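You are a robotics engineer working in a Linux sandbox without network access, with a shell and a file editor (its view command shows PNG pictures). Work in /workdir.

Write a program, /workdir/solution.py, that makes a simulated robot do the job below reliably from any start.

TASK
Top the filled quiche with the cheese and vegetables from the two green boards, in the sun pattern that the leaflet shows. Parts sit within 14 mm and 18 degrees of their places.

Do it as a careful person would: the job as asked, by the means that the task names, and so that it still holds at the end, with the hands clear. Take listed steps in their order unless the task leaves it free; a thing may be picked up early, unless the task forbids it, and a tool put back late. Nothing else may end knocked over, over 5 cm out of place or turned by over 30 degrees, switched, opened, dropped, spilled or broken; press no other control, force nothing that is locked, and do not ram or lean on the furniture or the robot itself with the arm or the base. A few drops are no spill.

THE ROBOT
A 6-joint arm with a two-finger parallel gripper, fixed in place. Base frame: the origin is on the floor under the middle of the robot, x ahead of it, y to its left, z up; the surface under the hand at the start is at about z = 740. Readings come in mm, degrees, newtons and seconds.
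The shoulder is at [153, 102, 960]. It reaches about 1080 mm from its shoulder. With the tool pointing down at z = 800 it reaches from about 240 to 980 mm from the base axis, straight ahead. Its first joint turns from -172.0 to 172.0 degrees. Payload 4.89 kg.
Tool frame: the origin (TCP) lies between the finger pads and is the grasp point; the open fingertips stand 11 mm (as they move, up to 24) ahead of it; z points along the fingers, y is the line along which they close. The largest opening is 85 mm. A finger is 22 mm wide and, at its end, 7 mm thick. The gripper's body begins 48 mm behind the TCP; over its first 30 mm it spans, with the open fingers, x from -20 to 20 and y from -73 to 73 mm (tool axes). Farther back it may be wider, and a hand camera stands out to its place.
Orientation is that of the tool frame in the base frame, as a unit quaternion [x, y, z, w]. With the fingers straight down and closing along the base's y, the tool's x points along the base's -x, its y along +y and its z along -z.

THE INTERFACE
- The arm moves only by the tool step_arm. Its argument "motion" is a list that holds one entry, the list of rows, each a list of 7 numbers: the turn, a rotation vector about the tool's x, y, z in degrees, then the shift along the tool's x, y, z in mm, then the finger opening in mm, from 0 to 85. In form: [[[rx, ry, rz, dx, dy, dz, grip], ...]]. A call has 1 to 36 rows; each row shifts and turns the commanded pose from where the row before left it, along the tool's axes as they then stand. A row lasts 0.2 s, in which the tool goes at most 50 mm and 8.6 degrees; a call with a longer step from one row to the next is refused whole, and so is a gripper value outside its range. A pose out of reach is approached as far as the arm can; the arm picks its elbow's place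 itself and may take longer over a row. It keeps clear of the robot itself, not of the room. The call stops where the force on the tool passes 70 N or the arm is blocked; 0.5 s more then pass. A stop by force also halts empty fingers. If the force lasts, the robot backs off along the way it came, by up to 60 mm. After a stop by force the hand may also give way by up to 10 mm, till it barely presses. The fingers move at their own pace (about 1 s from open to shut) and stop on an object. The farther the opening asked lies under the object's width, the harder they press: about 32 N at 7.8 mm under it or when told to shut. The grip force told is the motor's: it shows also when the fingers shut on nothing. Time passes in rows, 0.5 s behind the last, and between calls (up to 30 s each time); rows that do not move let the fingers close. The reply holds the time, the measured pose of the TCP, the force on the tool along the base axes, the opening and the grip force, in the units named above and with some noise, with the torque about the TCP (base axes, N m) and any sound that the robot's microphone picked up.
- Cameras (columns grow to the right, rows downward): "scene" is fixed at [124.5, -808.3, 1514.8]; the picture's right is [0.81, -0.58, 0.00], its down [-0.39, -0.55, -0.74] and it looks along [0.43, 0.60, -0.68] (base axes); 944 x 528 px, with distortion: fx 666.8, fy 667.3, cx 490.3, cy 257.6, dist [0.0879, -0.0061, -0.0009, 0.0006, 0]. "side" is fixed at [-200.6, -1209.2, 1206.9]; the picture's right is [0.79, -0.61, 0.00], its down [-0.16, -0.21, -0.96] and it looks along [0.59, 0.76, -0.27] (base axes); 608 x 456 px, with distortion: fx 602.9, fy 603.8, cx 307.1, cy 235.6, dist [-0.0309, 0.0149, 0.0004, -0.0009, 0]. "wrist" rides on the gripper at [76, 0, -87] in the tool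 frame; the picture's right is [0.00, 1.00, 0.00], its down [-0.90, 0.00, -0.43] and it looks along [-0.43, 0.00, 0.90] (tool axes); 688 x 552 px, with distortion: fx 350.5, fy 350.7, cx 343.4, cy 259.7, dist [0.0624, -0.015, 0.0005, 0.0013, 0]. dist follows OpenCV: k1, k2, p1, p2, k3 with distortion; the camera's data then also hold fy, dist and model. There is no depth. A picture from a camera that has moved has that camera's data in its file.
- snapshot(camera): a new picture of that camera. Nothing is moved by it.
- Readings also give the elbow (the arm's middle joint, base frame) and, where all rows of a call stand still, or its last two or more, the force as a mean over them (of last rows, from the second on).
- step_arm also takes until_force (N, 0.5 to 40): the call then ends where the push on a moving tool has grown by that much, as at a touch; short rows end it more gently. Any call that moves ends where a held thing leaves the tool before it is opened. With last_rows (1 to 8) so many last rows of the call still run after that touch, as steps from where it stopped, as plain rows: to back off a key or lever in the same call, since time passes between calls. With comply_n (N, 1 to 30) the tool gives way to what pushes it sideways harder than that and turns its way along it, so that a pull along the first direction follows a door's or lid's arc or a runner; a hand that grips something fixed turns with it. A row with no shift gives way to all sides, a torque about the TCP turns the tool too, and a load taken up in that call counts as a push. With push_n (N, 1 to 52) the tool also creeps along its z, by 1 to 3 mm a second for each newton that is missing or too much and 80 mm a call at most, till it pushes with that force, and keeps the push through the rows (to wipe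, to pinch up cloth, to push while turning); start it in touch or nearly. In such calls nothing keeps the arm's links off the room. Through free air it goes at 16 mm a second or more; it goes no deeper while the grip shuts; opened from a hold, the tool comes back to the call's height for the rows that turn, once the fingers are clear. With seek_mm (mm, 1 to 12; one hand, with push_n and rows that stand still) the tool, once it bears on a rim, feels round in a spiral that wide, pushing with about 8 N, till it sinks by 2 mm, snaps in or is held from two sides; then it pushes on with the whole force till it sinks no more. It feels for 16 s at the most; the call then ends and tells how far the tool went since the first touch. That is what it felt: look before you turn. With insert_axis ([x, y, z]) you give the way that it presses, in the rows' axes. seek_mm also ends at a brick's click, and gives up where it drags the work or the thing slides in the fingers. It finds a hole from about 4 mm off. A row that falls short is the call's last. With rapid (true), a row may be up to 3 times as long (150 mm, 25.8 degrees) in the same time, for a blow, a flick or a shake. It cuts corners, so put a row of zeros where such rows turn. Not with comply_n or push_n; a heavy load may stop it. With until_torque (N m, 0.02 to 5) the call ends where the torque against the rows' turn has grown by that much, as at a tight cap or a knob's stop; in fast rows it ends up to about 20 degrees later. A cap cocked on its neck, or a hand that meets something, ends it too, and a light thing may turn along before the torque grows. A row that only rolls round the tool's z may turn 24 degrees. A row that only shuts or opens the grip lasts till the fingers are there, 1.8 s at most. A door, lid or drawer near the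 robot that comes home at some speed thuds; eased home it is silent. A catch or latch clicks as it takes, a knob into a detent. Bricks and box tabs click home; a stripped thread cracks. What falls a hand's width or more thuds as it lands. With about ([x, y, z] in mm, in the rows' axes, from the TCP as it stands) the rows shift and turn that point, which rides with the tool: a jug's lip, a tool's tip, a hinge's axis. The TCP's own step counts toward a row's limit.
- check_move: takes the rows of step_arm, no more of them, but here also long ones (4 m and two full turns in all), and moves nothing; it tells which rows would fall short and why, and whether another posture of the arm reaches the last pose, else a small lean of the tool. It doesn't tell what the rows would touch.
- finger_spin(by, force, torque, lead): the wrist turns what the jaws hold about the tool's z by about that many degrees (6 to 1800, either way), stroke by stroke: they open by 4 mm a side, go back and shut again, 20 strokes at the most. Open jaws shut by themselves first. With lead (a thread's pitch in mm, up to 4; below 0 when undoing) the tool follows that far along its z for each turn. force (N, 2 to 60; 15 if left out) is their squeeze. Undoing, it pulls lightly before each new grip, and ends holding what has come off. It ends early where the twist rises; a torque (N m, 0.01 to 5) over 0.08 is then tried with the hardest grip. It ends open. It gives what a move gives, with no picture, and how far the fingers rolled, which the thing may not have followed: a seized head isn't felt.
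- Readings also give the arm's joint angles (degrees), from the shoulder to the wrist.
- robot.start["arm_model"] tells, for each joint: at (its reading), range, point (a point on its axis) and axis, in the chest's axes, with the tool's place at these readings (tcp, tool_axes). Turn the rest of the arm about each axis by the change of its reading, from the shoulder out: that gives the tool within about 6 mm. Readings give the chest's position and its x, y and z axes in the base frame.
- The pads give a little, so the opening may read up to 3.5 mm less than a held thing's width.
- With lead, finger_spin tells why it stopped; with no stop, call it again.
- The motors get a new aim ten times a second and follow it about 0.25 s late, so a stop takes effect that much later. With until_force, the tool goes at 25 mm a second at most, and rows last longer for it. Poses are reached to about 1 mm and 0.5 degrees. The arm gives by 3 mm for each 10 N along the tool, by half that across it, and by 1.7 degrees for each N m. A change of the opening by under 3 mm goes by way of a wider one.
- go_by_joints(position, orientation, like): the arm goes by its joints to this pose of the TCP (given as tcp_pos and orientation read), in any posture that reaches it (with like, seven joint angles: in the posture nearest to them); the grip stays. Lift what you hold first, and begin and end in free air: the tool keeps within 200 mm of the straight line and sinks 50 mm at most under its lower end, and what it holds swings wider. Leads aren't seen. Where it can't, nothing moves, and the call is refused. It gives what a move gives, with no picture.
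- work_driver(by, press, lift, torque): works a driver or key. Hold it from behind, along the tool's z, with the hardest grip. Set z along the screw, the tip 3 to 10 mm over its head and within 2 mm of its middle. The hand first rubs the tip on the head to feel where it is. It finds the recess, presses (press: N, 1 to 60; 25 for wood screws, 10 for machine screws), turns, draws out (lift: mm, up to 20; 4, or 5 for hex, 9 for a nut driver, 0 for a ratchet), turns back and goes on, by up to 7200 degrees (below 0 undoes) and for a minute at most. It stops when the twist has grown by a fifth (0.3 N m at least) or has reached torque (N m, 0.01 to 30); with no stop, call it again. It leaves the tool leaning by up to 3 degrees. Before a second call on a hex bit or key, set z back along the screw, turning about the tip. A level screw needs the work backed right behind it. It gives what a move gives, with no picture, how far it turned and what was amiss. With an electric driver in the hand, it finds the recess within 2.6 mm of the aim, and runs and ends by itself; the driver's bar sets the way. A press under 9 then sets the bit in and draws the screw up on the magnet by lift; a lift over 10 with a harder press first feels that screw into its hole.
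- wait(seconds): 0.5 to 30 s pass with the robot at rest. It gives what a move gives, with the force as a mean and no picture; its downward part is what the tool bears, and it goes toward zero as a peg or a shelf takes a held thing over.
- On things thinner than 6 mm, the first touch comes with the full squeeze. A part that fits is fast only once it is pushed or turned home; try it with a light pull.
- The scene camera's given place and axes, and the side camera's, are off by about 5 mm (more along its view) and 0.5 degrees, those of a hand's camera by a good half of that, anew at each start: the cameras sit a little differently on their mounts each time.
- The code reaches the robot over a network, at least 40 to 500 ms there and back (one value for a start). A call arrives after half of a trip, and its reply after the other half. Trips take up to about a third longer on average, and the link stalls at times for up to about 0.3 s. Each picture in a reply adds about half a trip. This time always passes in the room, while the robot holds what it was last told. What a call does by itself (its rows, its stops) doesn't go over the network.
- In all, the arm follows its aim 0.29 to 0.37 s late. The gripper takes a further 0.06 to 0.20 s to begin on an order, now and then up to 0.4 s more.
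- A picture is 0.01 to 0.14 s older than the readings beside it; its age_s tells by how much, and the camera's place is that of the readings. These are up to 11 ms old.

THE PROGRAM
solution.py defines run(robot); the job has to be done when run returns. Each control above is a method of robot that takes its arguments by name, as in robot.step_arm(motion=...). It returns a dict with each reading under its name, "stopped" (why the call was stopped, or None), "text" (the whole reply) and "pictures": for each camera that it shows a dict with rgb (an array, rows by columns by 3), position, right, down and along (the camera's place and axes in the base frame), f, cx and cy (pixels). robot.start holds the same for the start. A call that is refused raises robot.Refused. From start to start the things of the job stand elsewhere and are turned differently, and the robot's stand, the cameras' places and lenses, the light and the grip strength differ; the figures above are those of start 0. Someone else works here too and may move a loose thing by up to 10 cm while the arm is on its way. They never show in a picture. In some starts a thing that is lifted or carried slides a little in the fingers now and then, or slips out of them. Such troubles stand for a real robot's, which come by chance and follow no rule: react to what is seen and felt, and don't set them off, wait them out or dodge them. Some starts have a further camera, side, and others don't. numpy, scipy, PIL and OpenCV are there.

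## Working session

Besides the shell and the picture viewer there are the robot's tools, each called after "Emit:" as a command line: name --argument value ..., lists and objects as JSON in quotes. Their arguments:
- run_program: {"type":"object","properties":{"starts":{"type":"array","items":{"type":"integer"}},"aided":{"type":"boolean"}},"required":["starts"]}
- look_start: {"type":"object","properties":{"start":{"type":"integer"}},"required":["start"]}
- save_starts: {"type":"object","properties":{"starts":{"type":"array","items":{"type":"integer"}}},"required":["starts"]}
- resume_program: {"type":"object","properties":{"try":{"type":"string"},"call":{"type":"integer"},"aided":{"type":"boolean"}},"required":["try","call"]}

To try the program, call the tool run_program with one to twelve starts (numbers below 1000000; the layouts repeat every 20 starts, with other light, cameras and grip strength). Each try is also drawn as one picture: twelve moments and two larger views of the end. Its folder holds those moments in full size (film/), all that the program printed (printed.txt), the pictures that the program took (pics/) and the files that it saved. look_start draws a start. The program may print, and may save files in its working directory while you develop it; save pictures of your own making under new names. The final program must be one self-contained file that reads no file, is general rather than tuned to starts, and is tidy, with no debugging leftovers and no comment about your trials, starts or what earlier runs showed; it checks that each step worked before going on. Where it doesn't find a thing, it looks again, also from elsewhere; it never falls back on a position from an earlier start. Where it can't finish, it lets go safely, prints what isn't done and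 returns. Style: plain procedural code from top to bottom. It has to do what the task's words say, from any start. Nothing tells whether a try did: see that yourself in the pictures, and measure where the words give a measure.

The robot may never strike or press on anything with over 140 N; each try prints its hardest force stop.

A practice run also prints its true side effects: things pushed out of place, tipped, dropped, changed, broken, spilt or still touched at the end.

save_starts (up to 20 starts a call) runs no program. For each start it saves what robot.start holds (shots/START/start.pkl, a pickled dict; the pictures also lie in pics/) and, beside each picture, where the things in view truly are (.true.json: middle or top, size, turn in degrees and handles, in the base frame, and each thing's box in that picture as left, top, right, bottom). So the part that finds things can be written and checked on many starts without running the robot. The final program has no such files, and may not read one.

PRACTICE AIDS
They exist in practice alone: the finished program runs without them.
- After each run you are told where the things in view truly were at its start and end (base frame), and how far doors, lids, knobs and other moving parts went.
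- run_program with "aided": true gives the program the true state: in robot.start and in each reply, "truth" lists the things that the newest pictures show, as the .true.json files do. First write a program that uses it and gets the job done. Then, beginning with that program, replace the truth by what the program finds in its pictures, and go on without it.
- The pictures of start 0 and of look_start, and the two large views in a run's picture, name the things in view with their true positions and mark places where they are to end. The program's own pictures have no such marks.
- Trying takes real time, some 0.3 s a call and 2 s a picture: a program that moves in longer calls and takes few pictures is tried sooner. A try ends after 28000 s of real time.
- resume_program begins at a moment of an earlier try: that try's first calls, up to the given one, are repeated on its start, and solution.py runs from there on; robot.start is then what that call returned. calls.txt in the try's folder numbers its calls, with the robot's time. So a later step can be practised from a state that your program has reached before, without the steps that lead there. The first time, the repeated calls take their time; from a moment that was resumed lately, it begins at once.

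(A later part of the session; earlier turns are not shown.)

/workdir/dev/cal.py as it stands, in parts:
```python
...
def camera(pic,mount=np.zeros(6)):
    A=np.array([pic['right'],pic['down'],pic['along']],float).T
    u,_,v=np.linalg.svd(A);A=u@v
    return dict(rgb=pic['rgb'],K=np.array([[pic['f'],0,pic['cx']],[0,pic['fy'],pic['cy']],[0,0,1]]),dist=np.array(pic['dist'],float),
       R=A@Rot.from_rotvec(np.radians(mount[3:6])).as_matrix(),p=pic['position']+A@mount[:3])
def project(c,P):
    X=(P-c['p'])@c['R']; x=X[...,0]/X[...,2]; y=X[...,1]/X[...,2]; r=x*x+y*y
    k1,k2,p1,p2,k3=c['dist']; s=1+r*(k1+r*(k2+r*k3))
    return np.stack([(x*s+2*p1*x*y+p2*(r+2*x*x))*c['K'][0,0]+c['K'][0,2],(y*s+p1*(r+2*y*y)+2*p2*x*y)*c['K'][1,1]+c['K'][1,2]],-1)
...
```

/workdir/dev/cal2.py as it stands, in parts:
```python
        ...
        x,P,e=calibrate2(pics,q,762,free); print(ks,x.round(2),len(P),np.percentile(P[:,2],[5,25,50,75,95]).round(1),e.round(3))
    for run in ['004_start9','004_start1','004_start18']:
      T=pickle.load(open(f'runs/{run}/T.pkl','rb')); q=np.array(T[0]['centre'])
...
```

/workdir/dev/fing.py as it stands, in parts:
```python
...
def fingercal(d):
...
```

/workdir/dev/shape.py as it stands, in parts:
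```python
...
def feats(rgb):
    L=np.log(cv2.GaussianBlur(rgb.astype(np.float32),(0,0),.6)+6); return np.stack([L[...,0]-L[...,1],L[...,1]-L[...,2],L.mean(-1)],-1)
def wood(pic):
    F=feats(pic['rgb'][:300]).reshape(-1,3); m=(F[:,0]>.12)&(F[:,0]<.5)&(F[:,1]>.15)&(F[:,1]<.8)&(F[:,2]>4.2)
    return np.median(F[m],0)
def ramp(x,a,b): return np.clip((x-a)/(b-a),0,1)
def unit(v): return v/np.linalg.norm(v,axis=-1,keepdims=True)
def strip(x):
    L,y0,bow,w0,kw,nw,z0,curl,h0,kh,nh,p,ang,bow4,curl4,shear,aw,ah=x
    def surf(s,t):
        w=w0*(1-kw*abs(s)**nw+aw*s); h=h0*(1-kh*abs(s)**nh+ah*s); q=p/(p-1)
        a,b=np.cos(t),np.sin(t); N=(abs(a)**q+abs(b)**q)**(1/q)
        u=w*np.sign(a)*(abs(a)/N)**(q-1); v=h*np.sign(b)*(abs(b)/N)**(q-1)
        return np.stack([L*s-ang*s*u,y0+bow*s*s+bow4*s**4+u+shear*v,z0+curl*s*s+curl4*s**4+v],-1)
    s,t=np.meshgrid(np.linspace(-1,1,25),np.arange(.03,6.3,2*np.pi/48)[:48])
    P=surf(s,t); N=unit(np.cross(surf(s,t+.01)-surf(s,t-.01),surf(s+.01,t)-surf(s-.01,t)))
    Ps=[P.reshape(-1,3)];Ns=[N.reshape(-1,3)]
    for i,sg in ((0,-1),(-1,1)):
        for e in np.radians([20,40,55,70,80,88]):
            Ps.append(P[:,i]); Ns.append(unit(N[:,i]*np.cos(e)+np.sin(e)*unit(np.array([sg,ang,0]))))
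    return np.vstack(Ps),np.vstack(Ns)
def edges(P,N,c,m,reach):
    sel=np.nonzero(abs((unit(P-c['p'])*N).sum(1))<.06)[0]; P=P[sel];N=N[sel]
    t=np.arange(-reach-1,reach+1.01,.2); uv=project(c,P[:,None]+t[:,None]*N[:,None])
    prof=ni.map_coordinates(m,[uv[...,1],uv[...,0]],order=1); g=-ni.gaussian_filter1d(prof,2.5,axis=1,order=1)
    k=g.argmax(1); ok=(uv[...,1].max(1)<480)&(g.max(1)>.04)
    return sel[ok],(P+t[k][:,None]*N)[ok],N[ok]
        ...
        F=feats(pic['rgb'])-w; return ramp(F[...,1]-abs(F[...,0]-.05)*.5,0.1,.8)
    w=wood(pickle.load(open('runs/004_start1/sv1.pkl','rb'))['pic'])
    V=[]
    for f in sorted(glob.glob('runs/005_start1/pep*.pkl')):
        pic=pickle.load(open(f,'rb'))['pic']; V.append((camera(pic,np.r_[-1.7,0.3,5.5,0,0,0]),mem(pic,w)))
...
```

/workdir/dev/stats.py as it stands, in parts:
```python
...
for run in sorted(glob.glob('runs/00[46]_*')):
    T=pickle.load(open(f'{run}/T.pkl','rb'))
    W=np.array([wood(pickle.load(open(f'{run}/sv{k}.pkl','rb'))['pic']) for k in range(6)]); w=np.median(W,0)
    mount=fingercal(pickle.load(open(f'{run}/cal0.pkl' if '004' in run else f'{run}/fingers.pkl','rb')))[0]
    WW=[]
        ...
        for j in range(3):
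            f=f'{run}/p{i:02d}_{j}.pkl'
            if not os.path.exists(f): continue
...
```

```bash
cd /workdir; cat > dev/shape2.py <<'EOF'
import sys; sys.path.insert(0,'dev')
from shape import *
def mem(pic,w):
    F=feats(pic['rgb'])-w; return ramp(F[...,1]-abs(F[...,0]-.05)*.5,0.15,1.1)
w=wood(pickle.load(open('runs/004_start1/sv1.pkl','rb'))['pic'])
pics=[pickle.load(open(f,'rb'))['pic'] for f in sorted(glob.glob('runs/005_start1/pep*.pkl'))]; M=[mem(p,w) for p in pics]
R0=Rot.from_euler('z',-96,degrees=True).as_matrix(); C=np.array([775,-408,753.5])
x=np.array([31.5,-0,2.2,6,.5,4,-1.5,0,4.6,.2,4,4,.2,1.7,0,0,0,0]); mo=np.r_[-1.7,0.3,5.5,0,0,0]; pz=np.zeros(2)
for it,reach in enumerate((4,2.5,1.5,1.5,1.5,1.2)):
    P,N=strip(x); R=R0@Rot.from_rotvec([0,0,pz[0]]).as_matrix(); cams=[camera(p,mo) for p in pics]
    E=[edges(P@R.T+C+pz[1]*R[:,0],N@R.T,c,m,reach) for c,m in zip(cams,M)]
    E=[(s,(e-c['p'])@c['R'],n@c['R']) for (s,e,n),c in zip(E,cams)]
    def res(y,sep=False):
        R=R0@Rot.from_rotvec([0,0,y[18]]).as_matrix(); P=strip(y[:18])[0]@R.T+C+y[19]*R[:,0]; cams=[camera(p,y[20:]) for p in pics]
        out=[(((P[s]-c['p'])@c['R']-e)*n).sum(1) for c,(s,e,n) in zip(cams,E)]
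        return out if sep else np.concatenate(out+[[(y[5]-3)*.3,(y[10]-3)*.3,(y[11]-5)*.3],y[23:]*1])
    r=least_squares(res,np.r_[x,pz,mo],loss='soft_l1',f_scale=.2,max_nfev=15); x=r.x[:18]; pz=r.x[18:20]; mo=r.x[20:]
print(dict(zip('L,y0,bow,w0,kw,nw,z0,curl,h0,kh,nh,p,ang,bow4,curl4,shear,aw,ah'.split(','),x.round(2).tolist())),pz.round(2),mo.round(2),r.fun.std().round(3),np.median(abs(r.fun)))
print([round(float(o.std()),2) for o in res(r.x,True)])
P=strip(x)[0][:1200].reshape(48,25,3); print(np.c_[P[...,0].mean(0),P[...,1].min(0),P[...,1].max(0),P[...,2].min(0),P[...,2].max(0)][::3].round(1))
P,N=strip(x); R=R0@Rot.from_rotvec([0,0,pz[0]]).as_matrix(); P=P@R.T+C+pz[1]*R[:,0]; N=N@R.T; tiles=[]
for p,m in list(zip(pics,M))[1:16:2]:
    c=camera(p,mo); s,e,n=edges(P,N,c,m,1.5); ex=R[:,0]; v=unit(c['p']-C); u=unit(ex-v*(v@ex)); ww=np.cross(v,u)
    X,Y=np.meshgrid(np.arange(-38,38,.2),np.arange(14,-14,-.2)); uv=project(c,C+X[...,None]*u+Y[...,None]*ww).astype(np.float32)
    t=(255*(cv2.remap(c['rgb'],uv[...,0],uv[...,1],cv2.INTER_CUBIC)[...,::-1]/255.)**.6).astype(np.uint8)
    for Q,col in ((P[s],(0,0,255)),(e,(255,255,255))):
        d=Q-c['p']; Q=c['p']+d*(((C-c['p'])@v)/(d@v))[:,None]-C
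        for q in Q: cv2.circle(t,(int((q@u+38)*5+.5),int((14-q@ww)*5+.5)),1,col,-1)
    tiles.append(t)
cv2.imwrite('v/a.png',np.vstack([np.hstack(tiles[k:k+4]) for k in range(0,len(tiles),4)]))
EOF
python3 dev/shape2.py
```

```text
{'L': 31.6, 'y0': 0.02, 'bow': 1.94, 'w0': 5.87, 'kw': 0.59, 'nw': 5.52, 'z0': -1.27, 'curl': -0.24, 'h0': 4.98, 'kh': 0.32, 'nh': 15.77, 'p': 3.44, 'ang': 0.3, 'bow4': 2.36, 'curl4': 0.18, 'shear': -0.0, 'aw': -0.09, 'ah': 0.0} [ 0.03 -0.68] [ 0.21  1.12  5.05  0.02 -0.5  -0.49] 0.465 0.21750340594180753
[0.37, 0.4, 0.31, 0.59, 0.44, 0.42, 0.36, 0.35, 0.35, 0.19, 0.44, 0.59, 0.42, 0.49, 0.59, 0.59, 0.48, 0.44]
[[-31.6   1.4   7.2  -4.7   2. ]
 [-23.7  -3.7   7.4  -6.3   3.6]
 [-15.8  -5.4   6.7  -6.3   3.7]
 [ -7.9  -5.8   6.1  -6.2   3.7]
 [  0.   -5.8   5.9  -6.2   3.7]
 [  7.9  -5.6   5.9  -6.3   3.7]
 [ 15.8  -4.9   6.2  -6.3   3.7]
 [ 23.7  -2.9   6.6  -6.3   3.6]
 [ 31.6   2.4   6.2  -4.7   2.1]]
```

View /workdir/v/a.png

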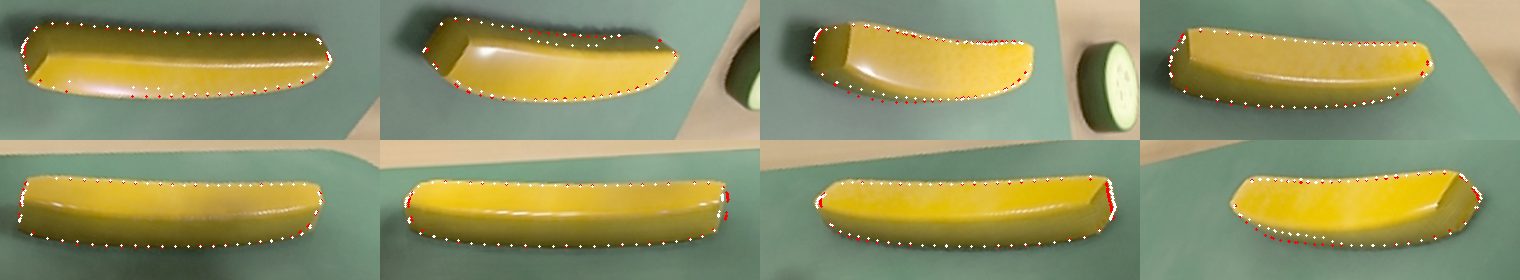

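```bash
cd /workdir; cat > dev/a.py <<'EOF'
import sys; sys.path.insert(0,'dev')
from shape import *
tiles=[]
for run,pick in (('004_start9',lambda t:t['tilt'] in(0,178)),('004_start18',lambda t:t['tilt'] in (178,) or t['centre'][0]==761),('006_start22',lambda t:t['centre'][0]==494)):
    run='runs/'+run; T=pickle.load(open(f'{run}/T.pkl','rb'))
    mount=fingercal(pickle.load(open(f'{run}/cal0.pkl' if '004' in run else f'{run}/fingers.pkl','rb')))[0]
    for i,t in enumerate(sorted(T,key=lambda t:-t['centre'][1])):
        if 'pepper' not in t['name'] or not pick(t): continue
        y=np.radians(t['yaw']); u=np.array([np.cos(y),np.sin(y),0]); w=np.array([-u[1],u[0],0]); C=np.array(t['centre'])+[0,0,4]
        for j in range(3):
            c=camera(pickle.load(open(f'{run}/p{i:02d}_{j}.pkl','rb'))['pic'],mount); v=unit(c['p']-C)
            X,Y=np.meshgrid(np.arange(-38,38,.15),np.arange(12,-12,-.15)); uv=project(c,C+X[...,None]*u+Y[...,None]*w).astype(np.float32)
            im=cv2.remap(c['rgb'],uv[...,0],uv[...,1],cv2.INTER_CUBIC)[...,::-1].copy(); cv2.putText(im,'t%d  %.2f %.2f'%(t['tilt'],v@u,v@w),(3,12),0,.45,(255,255,255)); tiles.append(im)
cv2.imwrite('v/a.png',np.vstack([np.hstack(tiles[k:k+3]) for k in range(0,len(tiles),3)]))
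EOF
python3 dev/a.py
```

```text
(no output)
```

View /workdir/v/a.png

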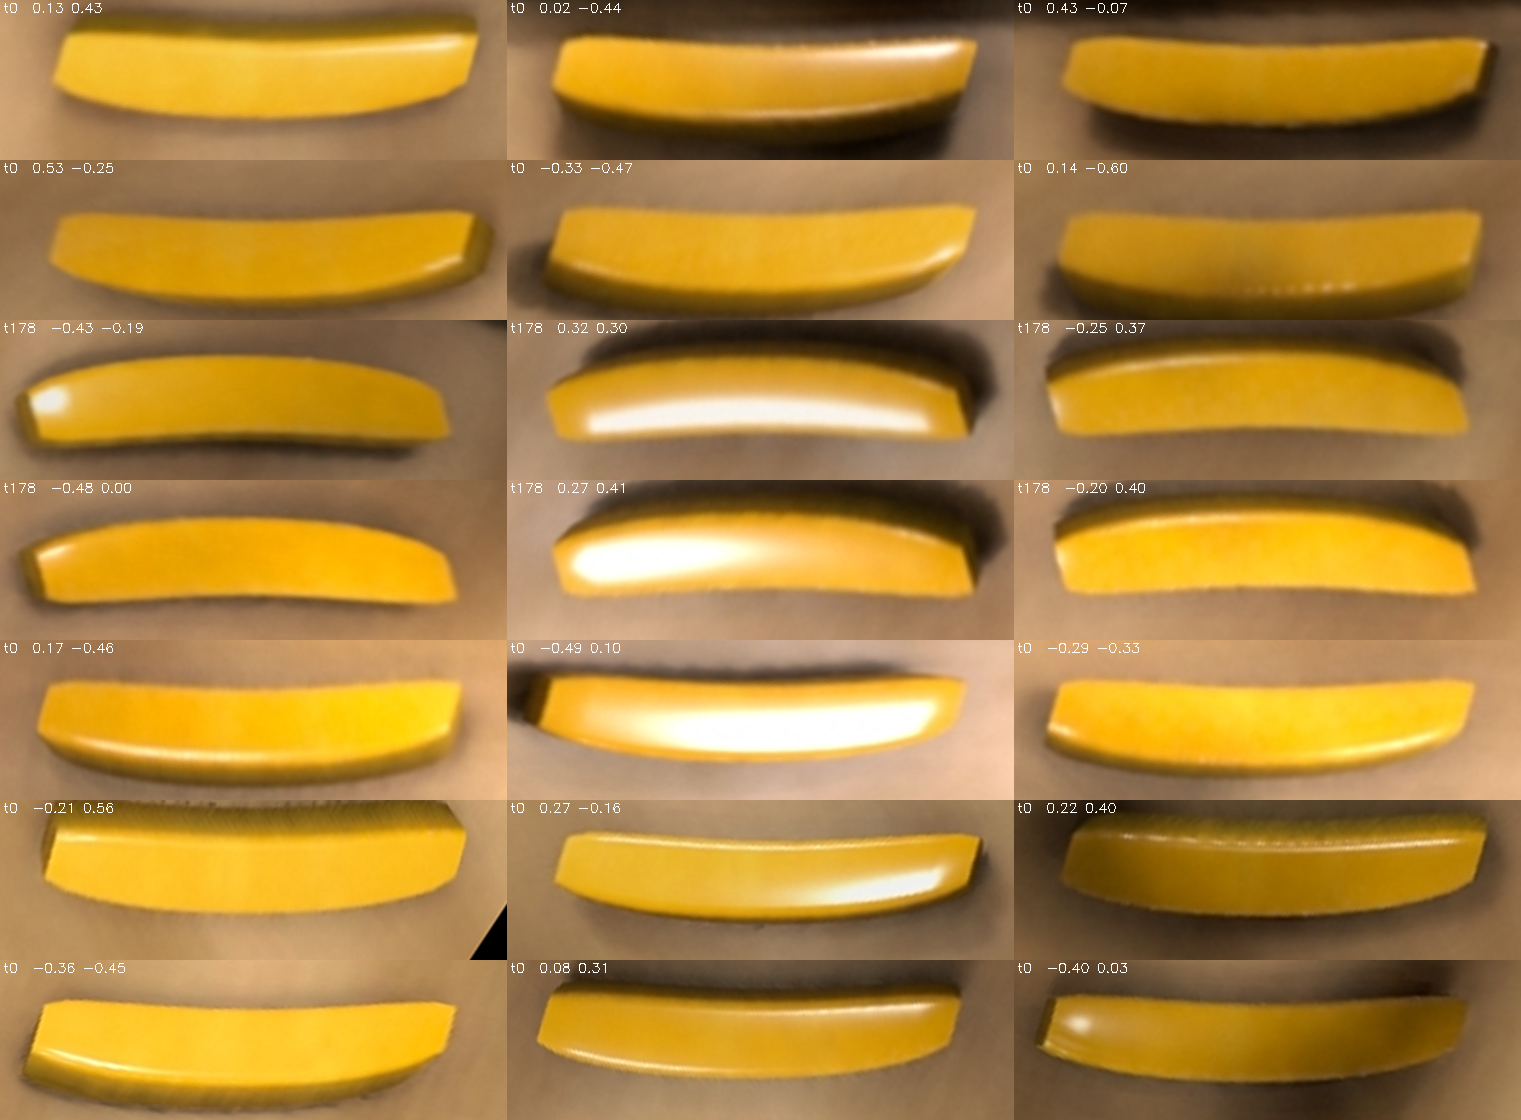

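```bash
cd /workdir; ls; ls dev runs; cat dev/lib0.py dev/lib1.py
```

```text
dev
pics
runs
shots
solution.py
start0
v
dev:
a.py
cal.py
cal2.py
crops.py
fing.py
leaf.py
lib0.py
lib1.py
shape.py
shape2.py
stats.py

runs:
002_start18
003_start0
004_start1
004_start18
004_start9
005_start1
006_start20
006_start22
006_start23
006_start24
006_start25
006_start26
006_start27
006_start28
006_start30
006_start31
import numpy as np, cv2, pickle, time
from scipy.spatial.transform import Rotation as Rot
class S: pass
def pose(r): return np.array(r['tcp_pos'],float), Rot.from_quat(r['orientation']).as_matrix()
def down(yaw=0,pitch=0):
    return Rot.from_euler('z',yaw,degrees=True).as_matrix()@np.diag([-1.,1,-1])@Rot.from_euler('y',pitch,degrees=True).as_matrix()
def rows_to(p0,R0,p1,R1,g,step=40,rstep=8):
    rv=Rot.from_matrix(R0.T@R1).as_rotvec()
    n=int(max(1,np.ceil(np.linalg.norm(p1-p0)/step),np.ceil(np.degrees(np.linalg.norm(rv))/rstep)))
    rows=[]
    for i in range(n):
        R=R0@Rot.from_rotvec(rv*i/n).as_matrix()
        rows.append([*map(float,np.degrees(rv)/n),*map(float,R.T@(p1-p0)/n),float(g)])
    return rows
def go(robot,p,R,g,step=40,**k):
    p0,R0=pose(S.r)
    rows=rows_to(p0,R0,np.array(p,float),R,g,step)
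    for i in range(0,len(rows),36):
        t=time.time()
        S.r=robot.step_arm(motion=[rows[i:i+36]],**k)
        print('go',np.round(p,1),S.r['tcp_pos'],S.r['orientation'],S.r['stopped'],S.r['opening'],S.r['force'],S.r['clock'],list(S.r['pictures']),round(time.time()-t,2))
    return S.r
def snap(robot,name,cam='wrist'):
    r=robot.snapshot(camera=cam)
    pickle.dump(dict(pic=dict(r['pictures'][cam]),tcp=S.r['tcp_pos'],q=S.r['orientation'],opening=S.r['opening'],truth=r.get('truth')),open(name+'.pkl','wb'))
    cv2.imwrite(name+'.png',r['pictures'][cam]['rgb'][:,:,::-1])
    return r
def hit(c,uv,z):
    K=np.array([[c['f'],0,c['cx']],[0,c['fy'],c['cy']],[0,0,1]])
    n=cv2.undistortPoints(np.array(uv,float).reshape(-1,1,2),K,np.array(c['dist'],float)).reshape(-1,2)
    d=n[:,:1]*c['right']+n[:,1:]*c['down']+c['along']
    return c['position']+d*((z-c['position'][2])/d[:,2:])
def orient(yaw, lean=0.0, toward=0.0):
    t=np.radians(toward)
    return Rot.from_rotvec(np.radians(lean)*np.array([np.sin(t),-np.cos(t),0])).as_matrix()@down(yaw)
def arm(p,R):
    w=p-242*R[:,2]-np.array([60,0,960.])
    j1=np.arctan2(w[1],w[0])-np.arcsin(134/np.hypot(w[0],w[1]))
    n=np.array([-np.sin(j1),np.cos(j1),0])
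    a=np.cross(R[:,2],n); a/=np.linalg.norm(a)
    w1=w-100*a-134*n
    return np.linalg.norm(w1), np.degrees(j1), np.degrees(np.arctan2(-a@R[:,1],-a@R[:,0]))
def still(robot,n=1,g=85):
    S.r=robot.step_arm(motion=[[[0,0,0,0,0,0,g]]*n])
def gos(robot,p,R,g=85):
    p0,R0=pose(S.r)
    rows=rows_to(p0,R0,np.array(p,float),R,g,45)+[[0,0,0,0,0,0,g]]*2
    for i in range(0,len(rows),36): S.r=robot.step_arm(motion=[rows[i:i+36]])
    e=np.linalg.norm(pose(S.r)[0]-p)
    if e>2.5 or S.r['stopped']: print('MISS',e,p,arm(np.array(p),R),S.r['stopped'],S.r['joint angles'])
```

```bash
cd /workdir; cat dev/cal.py dev/shape.py dev/fing.py; cat solution.py
```

```text
import sys; sys.path.insert(0,'dev')
from lib0 import *
from scipy.optimize import least_squares
def camera(pic,mount=np.zeros(6)):
    A=np.array([pic['right'],pic['down'],pic['along']],float).T
    u,_,v=np.linalg.svd(A);A=u@v
    return dict(rgb=pic['rgb'],K=np.array([[pic['f'],0,pic['cx']],[0,pic['fy'],pic['cy']],[0,0,1]]),dist=np.array(pic['dist'],float),
       R=A@Rot.from_rotvec(np.radians(mount[3:6])).as_matrix(),p=pic['position']+A@mount[:3])
def project(c,P):
    X=(P-c['p'])@c['R']; x=X[...,0]/X[...,2]; y=X[...,1]/X[...,2]; r=x*x+y*y
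    k1,k2,p1,p2,k3=c['dist']; s=1+r*(k1+r*(k2+r*k3))
    return np.stack([(x*s+2*p1*x*y+p2*(r+2*x*x))*c['K'][0,0]+c['K'][0,2],(y*s+p1*(r+2*y*y)+2*p2*x*y)*c['K'][1,1]+c['K'][1,2]],-1)
def onplane(c,uv,z):
    n=cv2.undistortPoints(np.array(uv,float).reshape(-1,1,2),c['K'],c['dist']).reshape(-1,2)
    d=np.c_[n,np.ones(len(n))]@c['R'].T
    return c['p']+d*((z-c['p'][2])/d[:,2:])
def ortho(c,centre,half,res=1.0):
    a=np.arange(-half,half+res/2,res); X,Y=np.meshgrid(a,a)
    uv=project(c,np.stack([X,Y,0*X],-1)+centre).astype(np.float32)
    return cv2.remap(c['rgb'],uv[...,0],uv[...,1],cv2.INTER_LINEAR),(uv[...,0]>2)&(uv[...,0]<685)&(uv[...,1]>2)&(uv[...,1]<290)
def calibrate(pics,q,z):
    x=np.r_[np.zeros(6),z]
    for it,search in enumerate((14,4)):
        cams=[camera(p,x) for p in pics]; c0=np.r_[q[:2],x[6]]
        O=[ortho(c,c0,120) for c in cams]
        G=[o[0].astype(np.float32).sum(-1) for o in O]; G=[cv2.GaussianBlur(g,(0,0),.7)-cv2.GaussianBlur(g,(0,0),5) for g in G]
        M=[]
        h=14
        for k in range(1,len(pics)):
            a=[];b=[]
            for i in range(45,200,15):
                for j in range(45,200,15):
                    s=h+search
                    if np.hypot(i-120,j-120)>82 or not O[0][1][i-h:i+h+1,j-h:j+h+1].all() or not O[k][1][i-s:i+s+1,j-s:j+s+1].all(): continue
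                    m=cv2.matchTemplate(G[k][i-s:i+s+1,j-s:j+s+1],G[0][i-h:i+h+1,j-h:j+h+1],cv2.TM_CCOEFF_NORMED)
                    v,u=np.unravel_index(m.argmax(),m.shape)
                    if m.max()<0.6 or min(u,v)==0 or max(u,v)==2*search: continue
                    du=(m[v,u+1]-m[v,u-1])/2/(2*m[v,u]-m[v,u+1]-m[v,u-1]); dv=(m[v+1,u]-m[v-1,u])/2/(2*m[v,u]-m[v+1,u]-m[v-1,u])
                    P=c0+[j-120,i-120,0]; a.append(project(cams[0],P)); b.append(project(cams[k],P+[u+du-search,v+dv-search,0]))
            M.append((k,np.array(a),np.array(b)))
        def res(x):
            cams=[camera(p,x) for p in pics]
            return np.concatenate([(onplane(cams[0],a,x[6])-onplane(cams[k],b,x[6]))[:,:2].ravel() for k,a,b in M if len(a)]+[x[:3]/10,x[3:6]])
        r=least_squares(res,x,loss='soft_l1',f_scale=0.3); x=r.x
    return x,[len(m[1]) for m in M],np.std(r.fun)
if __name__=='__main__':
  for run in sys.argv[1:]:
    T=pickle.load(open(f'runs/{run}/T.pkl','rb')); q=np.array(T[0]['centre'])
    for names in (['cal0','cal1','cal2','cal3'],['cal0','cal1','cal2'],['cal0','cal1','cal2','cal3','sv1','sv4']):
        pics=[pickle.load(open(f'runs/{run}/{n}.pkl','rb'))['pic'] for n in names]
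        x,n,e=calibrate(pics,q,763); print(run,x.round(2),n,e.round(3))
import sys,glob,os; sys.path.insert(0,'dev')
from cal2 import *
from fing import fingercal
from scipy import ndimage as ni
def feats(rgb):
    L=np.log(cv2.GaussianBlur(rgb.astype(np.float32),(0,0),.6)+6); return np.stack([L[...,0]-L[...,1],L[...,1]-L[...,2],L.mean(-1)],-1)
def wood(pic):
    F=feats(pic['rgb'][:300]).reshape(-1,3); m=(F[:,0]>.12)&(F[:,0]<.5)&(F[:,1]>.15)&(F[:,1]<.8)&(F[:,2]>4.2)
    return np.median(F[m],0)
def ramp(x,a,b): return np.clip((x-a)/(b-a),0,1)
def unit(v): return v/np.linalg.norm(v,axis=-1,keepdims=True)
def strip(x):
    L,y0,bow,w0,kw,nw,z0,curl,h0,kh,nh,p,ang,bow4,curl4,shear,aw,ah=x
    def surf(s,t):
        w=w0*(1-kw*abs(s)**nw+aw*s); h=h0*(1-kh*abs(s)**nh+ah*s); q=p/(p-1)
        a,b=np.cos(t),np.sin(t); N=(abs(a)**q+abs(b)**q)**(1/q)
        u=w*np.sign(a)*(abs(a)/N)**(q-1); v=h*np.sign(b)*(abs(b)/N)**(q-1)
        return np.stack([L*s-ang*s*u,y0+bow*s*s+bow4*s**4+u+shear*v,z0+curl*s*s+curl4*s**4+v],-1)
    s,t=np.meshgrid(np.linspace(-1,1,25),np.arange(.03,6.3,2*np.pi/48)[:48])
    P=surf(s,t); N=unit(np.cross(surf(s,t+.01)-surf(s,t-.01),surf(s+.01,t)-surf(s-.01,t)))
    Ps=[P.reshape(-1,3)];Ns=[N.reshape(-1,3)]
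    for i,sg in ((0,-1),(-1,1)):
        for e in np.radians([20,40,55,70,80,88]):
            Ps.append(P[:,i]); Ns.append(unit(N[:,i]*np.cos(e)+np.sin(e)*unit(np.array([sg,ang,0]))))
    return np.vstack(Ps),np.vstack(Ns)
def edges(P,N,c,m,reach):
    sel=np.nonzero(abs((unit(P-c['p'])*N).sum(1))<.06)[0]; P=P[sel];N=N[sel]
    t=np.arange(-reach-1,reach+1.01,.2); uv=project(c,P[:,None]+t[:,None]*N[:,None])
    prof=ni.map_coordinates(m,[uv[...,1],uv[...,0]],order=1); g=-ni.gaussian_filter1d(prof,2.5,axis=1,order=1)
    k=g.argmax(1); ok=(uv[...,1].max(1)<480)&(g.max(1)>.04)
    return sel[ok],(P+t[k][:,None]*N)[ok],N[ok]
if __name__=='__main__':
    sets=[]
    def mem(pic,w):
        F=feats(pic['rgb'])-w; return ramp(F[...,1]-abs(F[...,0]-.05)*.5,0.1,.8)
    w=wood(pickle.load(open('runs/004_start1/sv1.pkl','rb'))['pic'])
    V=[]
    for f in sorted(glob.glob('runs/005_start1/pep*.pkl')):
        pic=pickle.load(open(f,'rb'))['pic']; V.append((camera(pic,np.r_[-1.7,0.3,5.5,0,0,0]),mem(pic,w)))
    R0=Rot.from_euler('z',-96,degrees=True).as_matrix(); C=np.array([775,-408,753.5])
    x=np.array([31.5,-1,3.5,5.5,.3,3,0,0,4.4,.2,3,5,.2,0,0,0,0,0]); off=np.zeros((len(V),3)); yaw=0
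    for reach in (4,2.5,1.5,1.5,1.5):
        P,N=strip(x); R=R0@Rot.from_rotvec([0,0,yaw]).as_matrix(); E=[edges(P@R.T+C+off[i],N@R.T,c,m,reach) for i,(c,m) in enumerate(V)]
        def res(y):
            P=strip(y[:18])[0]@(R0@Rot.from_rotvec([0,0,y[18]]).as_matrix()).T+C; o=y[19:].reshape(-1,3)
            return np.concatenate([((P[s]+o[i]-e)*n).sum(1) for i,(s,e,n) in enumerate(E)]+[(o-o.mean(0)*[1,1,0]).ravel()*3,o.mean(0)*.3,[(y[5]-3)*.1,(y[10]-3)*.1,(y[11]-5)*.1]])
        r=least_squares(res,np.r_[x,yaw,off.ravel()],loss='soft_l1',f_scale=.2,max_nfev=15); x=r.x[:18]; yaw=r.x[18]; off=r.x[19:].reshape(-1,3)
        print(dict(zip('L,y0,bow,w0,kw,nw,z0,curl,h0,kh,nh,p,ang,bow4,curl4,shear,aw,ah'.split(','),x.round(2).tolist())),np.degrees(yaw).round(1),off.mean(0).round(1),off.std(0).round(2),r.fun.std().round(3)) if reach==1.5 else 0
    P=strip(x)[0][:1200].reshape(48,25,3); print(np.c_[P[...,0].mean(0),P[...,1].min(0),P[...,1].max(0),P[...,2].min(0),P[...,2].max(0)][::2].round(1))
import sys; sys.path.insert(0,'dev')
from cal2 import *
from scipy import ndimage as ni
def fingercal(d):
    pic=d['pic']; p=np.array(d['tcp']); R=Rot.from_quat(d['q']).as_matrix()
    g=np.log(pic['rgb'].astype(np.float32).mean(-1)+10)
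    g=pic['rgb'].astype(np.float32).mean(-1)
    P=[];N=[]
    for s in (-1,1):
        for t in np.linspace(2.5,5,4): P.append((11,s*(42.5+t),10.8)); N.append((1,0,1))
        for t in np.linspace(-5,7,6): P.append((t,s*42.5,10.8)); N.append((0,-s,0))
        for t in np.linspace(5,16,6): P.append((-11,s*42.5,10.8-t)); N.append((0,-s,0))
    P=np.array(P)@R.T+p; N=np.array(N)@R.T
    x=np.zeros(6)
    for reach in (30,12,6):
        c=camera(pic,x); uv=project(c,P); n=project(c,P+0.1*N)-uv; n/=np.linalg.norm(n,axis=1)[:,None]
        t=np.arange(-reach,reach+.1,.25); S_=uv[:,None]+t[:,None]*n[:,None]
        prof=ni.map_coordinates(g,[S_[...,1],S_[...,0]],order=1); e=ni.gaussian_filter1d(prof,4,axis=1,order=1)
        E=uv+t[e.argmax(1)][:,None]*n
        tang=np.array([(0,1,0)]*4+[(1,0,0)]*6+[(0,0,1)]*6)[list(range(16))*2]@R.T
        tv=project(c,P+.1*tang)-uv; nn=tv[:,::-1]*[1,-1]; nn/=np.linalg.norm(nn,axis=1)[:,None]
        r=least_squares(lambda y:((project(camera(pic,np.r_[y,0,0,0]),P)-E)*nn).sum(1),x[:3],loss='soft_l1',f_scale=1); x[:3]=r.x
    return x,r.fun
if __name__=='__main__':
    for f in sys.argv[1:]:
        d=pickle.load(open(f,'rb')); x,e=fingercal(d); R=Rot.from_quat(d['q']).as_matrix(); print(f,x[:3].round(2),e.std().round(2),e[::3].round(1),(R.T@(d['pic']['position']-d['tcp'])).round(1),d['opening'])
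import numpy as np, cv2, pickle, time
from scipy.spatial.transform import Rotation as Rot
class S: pass
def pose(r): return np.array(r['tcp_pos'],float), Rot.from_quat(r['orientation']).as_matrix()
def down(yaw=0,pitch=0):
    return Rot.from_euler('z',yaw,degrees=True).as_matrix()@np.diag([-1.,1,-1])@Rot.from_euler('y',pitch,degrees=True).as_matrix()
def rows_to(p0,R0,p1,R1,g,step=40,rstep=8):
    rv=Rot.from_matrix(R0.T@R1).as_rotvec()
    n=int(max(1,np.ceil(np.linalg.norm(p1-p0)/step),np.ceil(np.degrees(np.linalg.norm(rv))/rstep)))
    rows=[]
    for i in range(n):
        R=R0@Rot.from_rotvec(rv*i/n).as_matrix()
        rows.append([*map(float,np.degrees(rv)/n),*map(float,R.T@(p1-p0)/n),float(g)])
    return rows
def go(robot,p,R,g,step=40,**k):
    p0,R0=pose(S.r)
    rows=rows_to(p0,R0,np.array(p,float),R,g,step)
    for i in range(0,len(rows),36):
        t=time.time()
        S.r=robot.step_arm(motion=[rows[i:i+36]],**k)
        print('go',np.round(p,1),S.r['tcp_pos'],S.r['orientation'],S.r['stopped'],S.r['opening'],S.r['force'],S.r['clock'],list(S.r['pictures']),round(time.time()-t,2))
    return S.r
def snap(robot,name,cam='wrist'):
    r=robot.snapshot(camera=cam)
    pickle.dump(dict(pic=dict(r['pictures'][cam]),tcp=S.r['tcp_pos'],q=S.r['orientation'],opening=S.r['opening'],truth=r.get('truth')),open(name+'.pkl','wb'))
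    cv2.imwrite(name+'.png',r['pictures'][cam]['rgb'][:,:,::-1])
    return r
def hit(c,uv,z):
    K=np.array([[c['f'],0,c['cx']],[0,c['fy'],c['cy']],[0,0,1]])
    n=cv2.undistortPoints(np.array(uv,float).reshape(-1,1,2),K,np.array(c['dist'],float)).reshape(-1,2)
    d=n[:,:1]*c['right']+n[:,1:]*c['down']+c['along']
    return c['position']+d*((z-c['position'][2])/d[:,2:])
def orient(yaw, lean=0.0, toward=0.0):
    t=np.radians(toward)
    return Rot.from_rotvec(np.radians(lean)*np.array([np.sin(t),-np.cos(t),0])).as_matrix()@down(yaw)
def arm(p,R):
    w=p-242*R[:,2]-np.array([60,0,960.])
    j1=np.arctan2(w[1],w[0])-np.arcsin(134/np.hypot(w[0],w[1]))
    n=np.array([-np.sin(j1),np.cos(j1),0])
    a=np.cross(R[:,2],n); a/=np.linalg.norm(a)
    w1=w-100*a-134*n
    return np.linalg.norm(w1), np.degrees(j1), np.degrees(np.arctan2(-a@R[:,1],-a@R[:,0]))
def still(robot,n=1,g=85):
    S.r=robot.step_arm(motion=[[[0,0,0,0,0,0,g]]*n])
def gos(robot,p,R,g=85):
    p0,R0=pose(S.r)
    rows=rows_to(p0,R0,np.array(p,float),R,g,45)+[[0,0,0,0,0,0,g]]*2
    for i in range(0,len(rows),36): S.r=robot.step_arm(motion=[rows[i:i+36]])
    e=np.linalg.norm(pose(S.r)[0]-p)
    if e>2.5 or S.r['stopped']: print('MISS',e,p,arm(np.array(p),R),S.r['stopped'],S.r['joint angles'])
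def goc(robot,p,R,g=85,n=0):
    p=np.array(p,float)
    rows=rows_to(S.p,S.R,p,R,g,45)+[[0,0,0,0,0,0,g]]*n
    for i in range(0,len(rows),36): S.r=robot.step_arm(motion=[rows[i:i+36]])
    S.p,S.R=p,R
def snap(robot,name,cam='wrist'):
    r=robot.snapshot(camera=cam)
    pickle.dump(dict(pic=dict(r['pictures'][cam]),tcp=S.r['tcp_pos'],q=S.r['orientation'],opening=S.r['opening'],truth=r.get('truth')),open(name+'.pkl','wb'))
def run(robot):
    S.r=robot.start; S.p,S.R=pose(S.r)
    T=robot.start['truth']
    pickle.dump(T,open('T.pkl','wb')); pickle.dump(dict(robot.start),open('start.pkl','wb'))
    q=np.array([t['centre'] for t in T if 'quiche' in t['name']][0])
    k=0
    for dx,dy,lean in [(-130,380,0),(-130,0,0),(-130,-380,0),(60,-380,8),(60,0,8),(60,380,8)]:
        goc(robot,[q[0]+dx,q[1]+dy,1050],orient(0,lean)); r=snap(robot,'sv%d'%k);k+=1
    goc(robot,q+[50,0,190],orient(0)); snap(robot,'quiche')
    goc(robot,q+[-20,0,50],orient(0)); snap(robot,'fingers')
    goc(robot,q+[-20,0,110],orient(0))
    for i,t in enumerate(sorted(T,key=lambda t:-t['centre'][1])):
        if 'quiche' in t['name']: continue
        c=np.array(t['centre']); az=np.degrees(np.arctan2(c[1],c[0]-60))
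        for j,opts in enumerate([[(40,80,85),(10,75,110),(0,70,140)],[(40,-80,85),(10,-75,110),(0,-70,140)],[(0,0,70),(0,0,110)]]):
            done=False
            for lean in (0,10,20,30,38):
                for o in opts[:1+lean//10]:
                    R=orient(az,lean,az); p=c-R@np.array(o)
                    if arm(p,R)[0]<810 and not done:
                        goc(robot,p,R); snap(robot,'p%02d_%d'%(i,j)); done=True
```

View /workdir/start0/pics/000_scene.png

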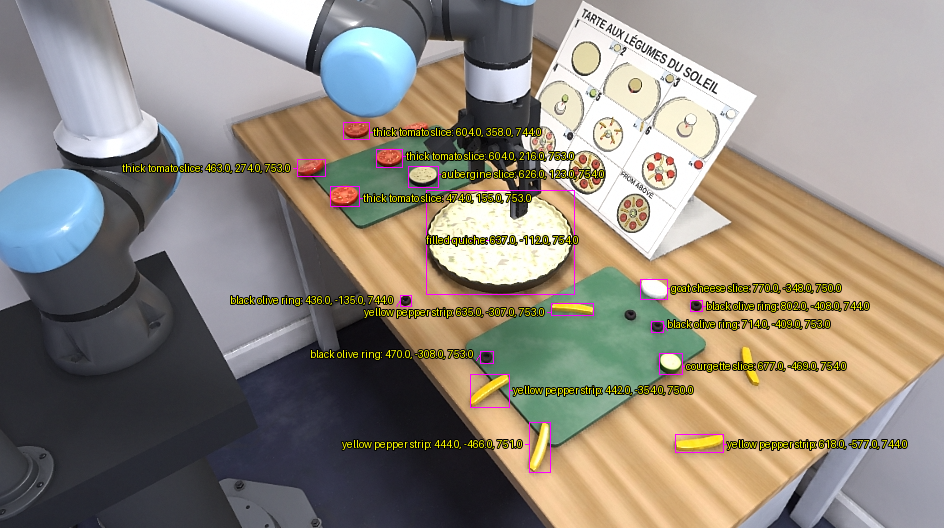

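```bash
cd /workdir; cat > /tmp/m.py <<'E'
import pickle,cv2,numpy as np,sys
run=sys.argv[1]; names=sys.argv[2:]
ims=[pickle.load(open(f'runs/{run}/{n}.pkl','rb'))['pic']['rgb'][:,:,::-1] for n in names]
while len(ims)%3: ims.append(0*ims[0])
cv2.imwrite('v/m.png',np.vstack([np.hstack(ims[i:i+3]) for i in range(0,len(ims),3)]))
E
python /tmp/m.py 006_start27 sv0 sv1 sv2 sv5 sv4 sv3; ls runs/006_start27 | head -80 | tr '\n' ' '; ls runs/006_start27/pics | head -5; python -c "
import pickle
T=pickle.load(open('runs/006_start27/T.pkl','rb'))
for t in T[:4]: print(t)
"
```

```text
T.pkl calls.txt film film.png fingers.pkl p00_0.pkl p00_1.pkl p00_2.pkl p01_0.pkl p01_1.pkl p01_2.pkl p02_0.pkl p02_1.pkl p02_2.pkl p03_0.pkl p03_1.pkl p03_2.pkl p04_0.pkl p04_1.pkl p04_2.pkl p06_0.pkl p06_1.pkl p06_2.pkl p07_0.pkl p07_1.pkl p07_2.pkl p08_0.pkl p08_1.pkl p08_2.pkl p09_0.pkl p09_1.pkl p09_2.pkl p10_0.pkl p10_1.pkl p10_2.pkl p11_0.pkl p11_1.pkl p11_2.pkl p12_0.pkl p12_1.pkl p12_2.pkl p13_0.pkl p13_1.pkl p13_2.pkl p14_0.pkl p14_1.pkl p14_2.pkl p15_0.pkl p15_1.pkl p15_2.pkl pics printed.txt quiche.pkl solution.py start.pkl sv0.pkl sv1.pkl sv2.pkl sv3.pkl sv4.pkl sv5.pkl 000_scene.json
000_scene.png
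000_side.json
000_side.png
000_wrist.json
{'name': 'filled quiche', 'centre': [744.0, -94.0, 754.0], 'size': [250.0, 250.0, 29.0], 'yaw': -92.0, 'tilt': 0, 'foot_top_z': [740.0, 769.0]}
{'name': 'aubergine slice', 'centre': [680.0, 104.0, 754.0], 'size': [56.0, 56.0, 10.0], 'yaw': 68.0, 'tilt': 0, 'foot_top_z': [749.0, 759.0]}
{'name': 'goat cheese slice', 'centre': [588.0, -264.0, 754.0], 'size': [42.0, 42.0, 10.0], 'yaw': 21.0, 'tilt': 27, 'foot_top_z': [737.0, 771.0]}
{'name': 'courgette slice', 'centre': [621.0, -372.0, 754.0], 'size': [31.0, 31.0, 10.0], 'yaw': -98.0, 'tilt': 0, 'foot_top_z': [749.0, 759.0]}
```

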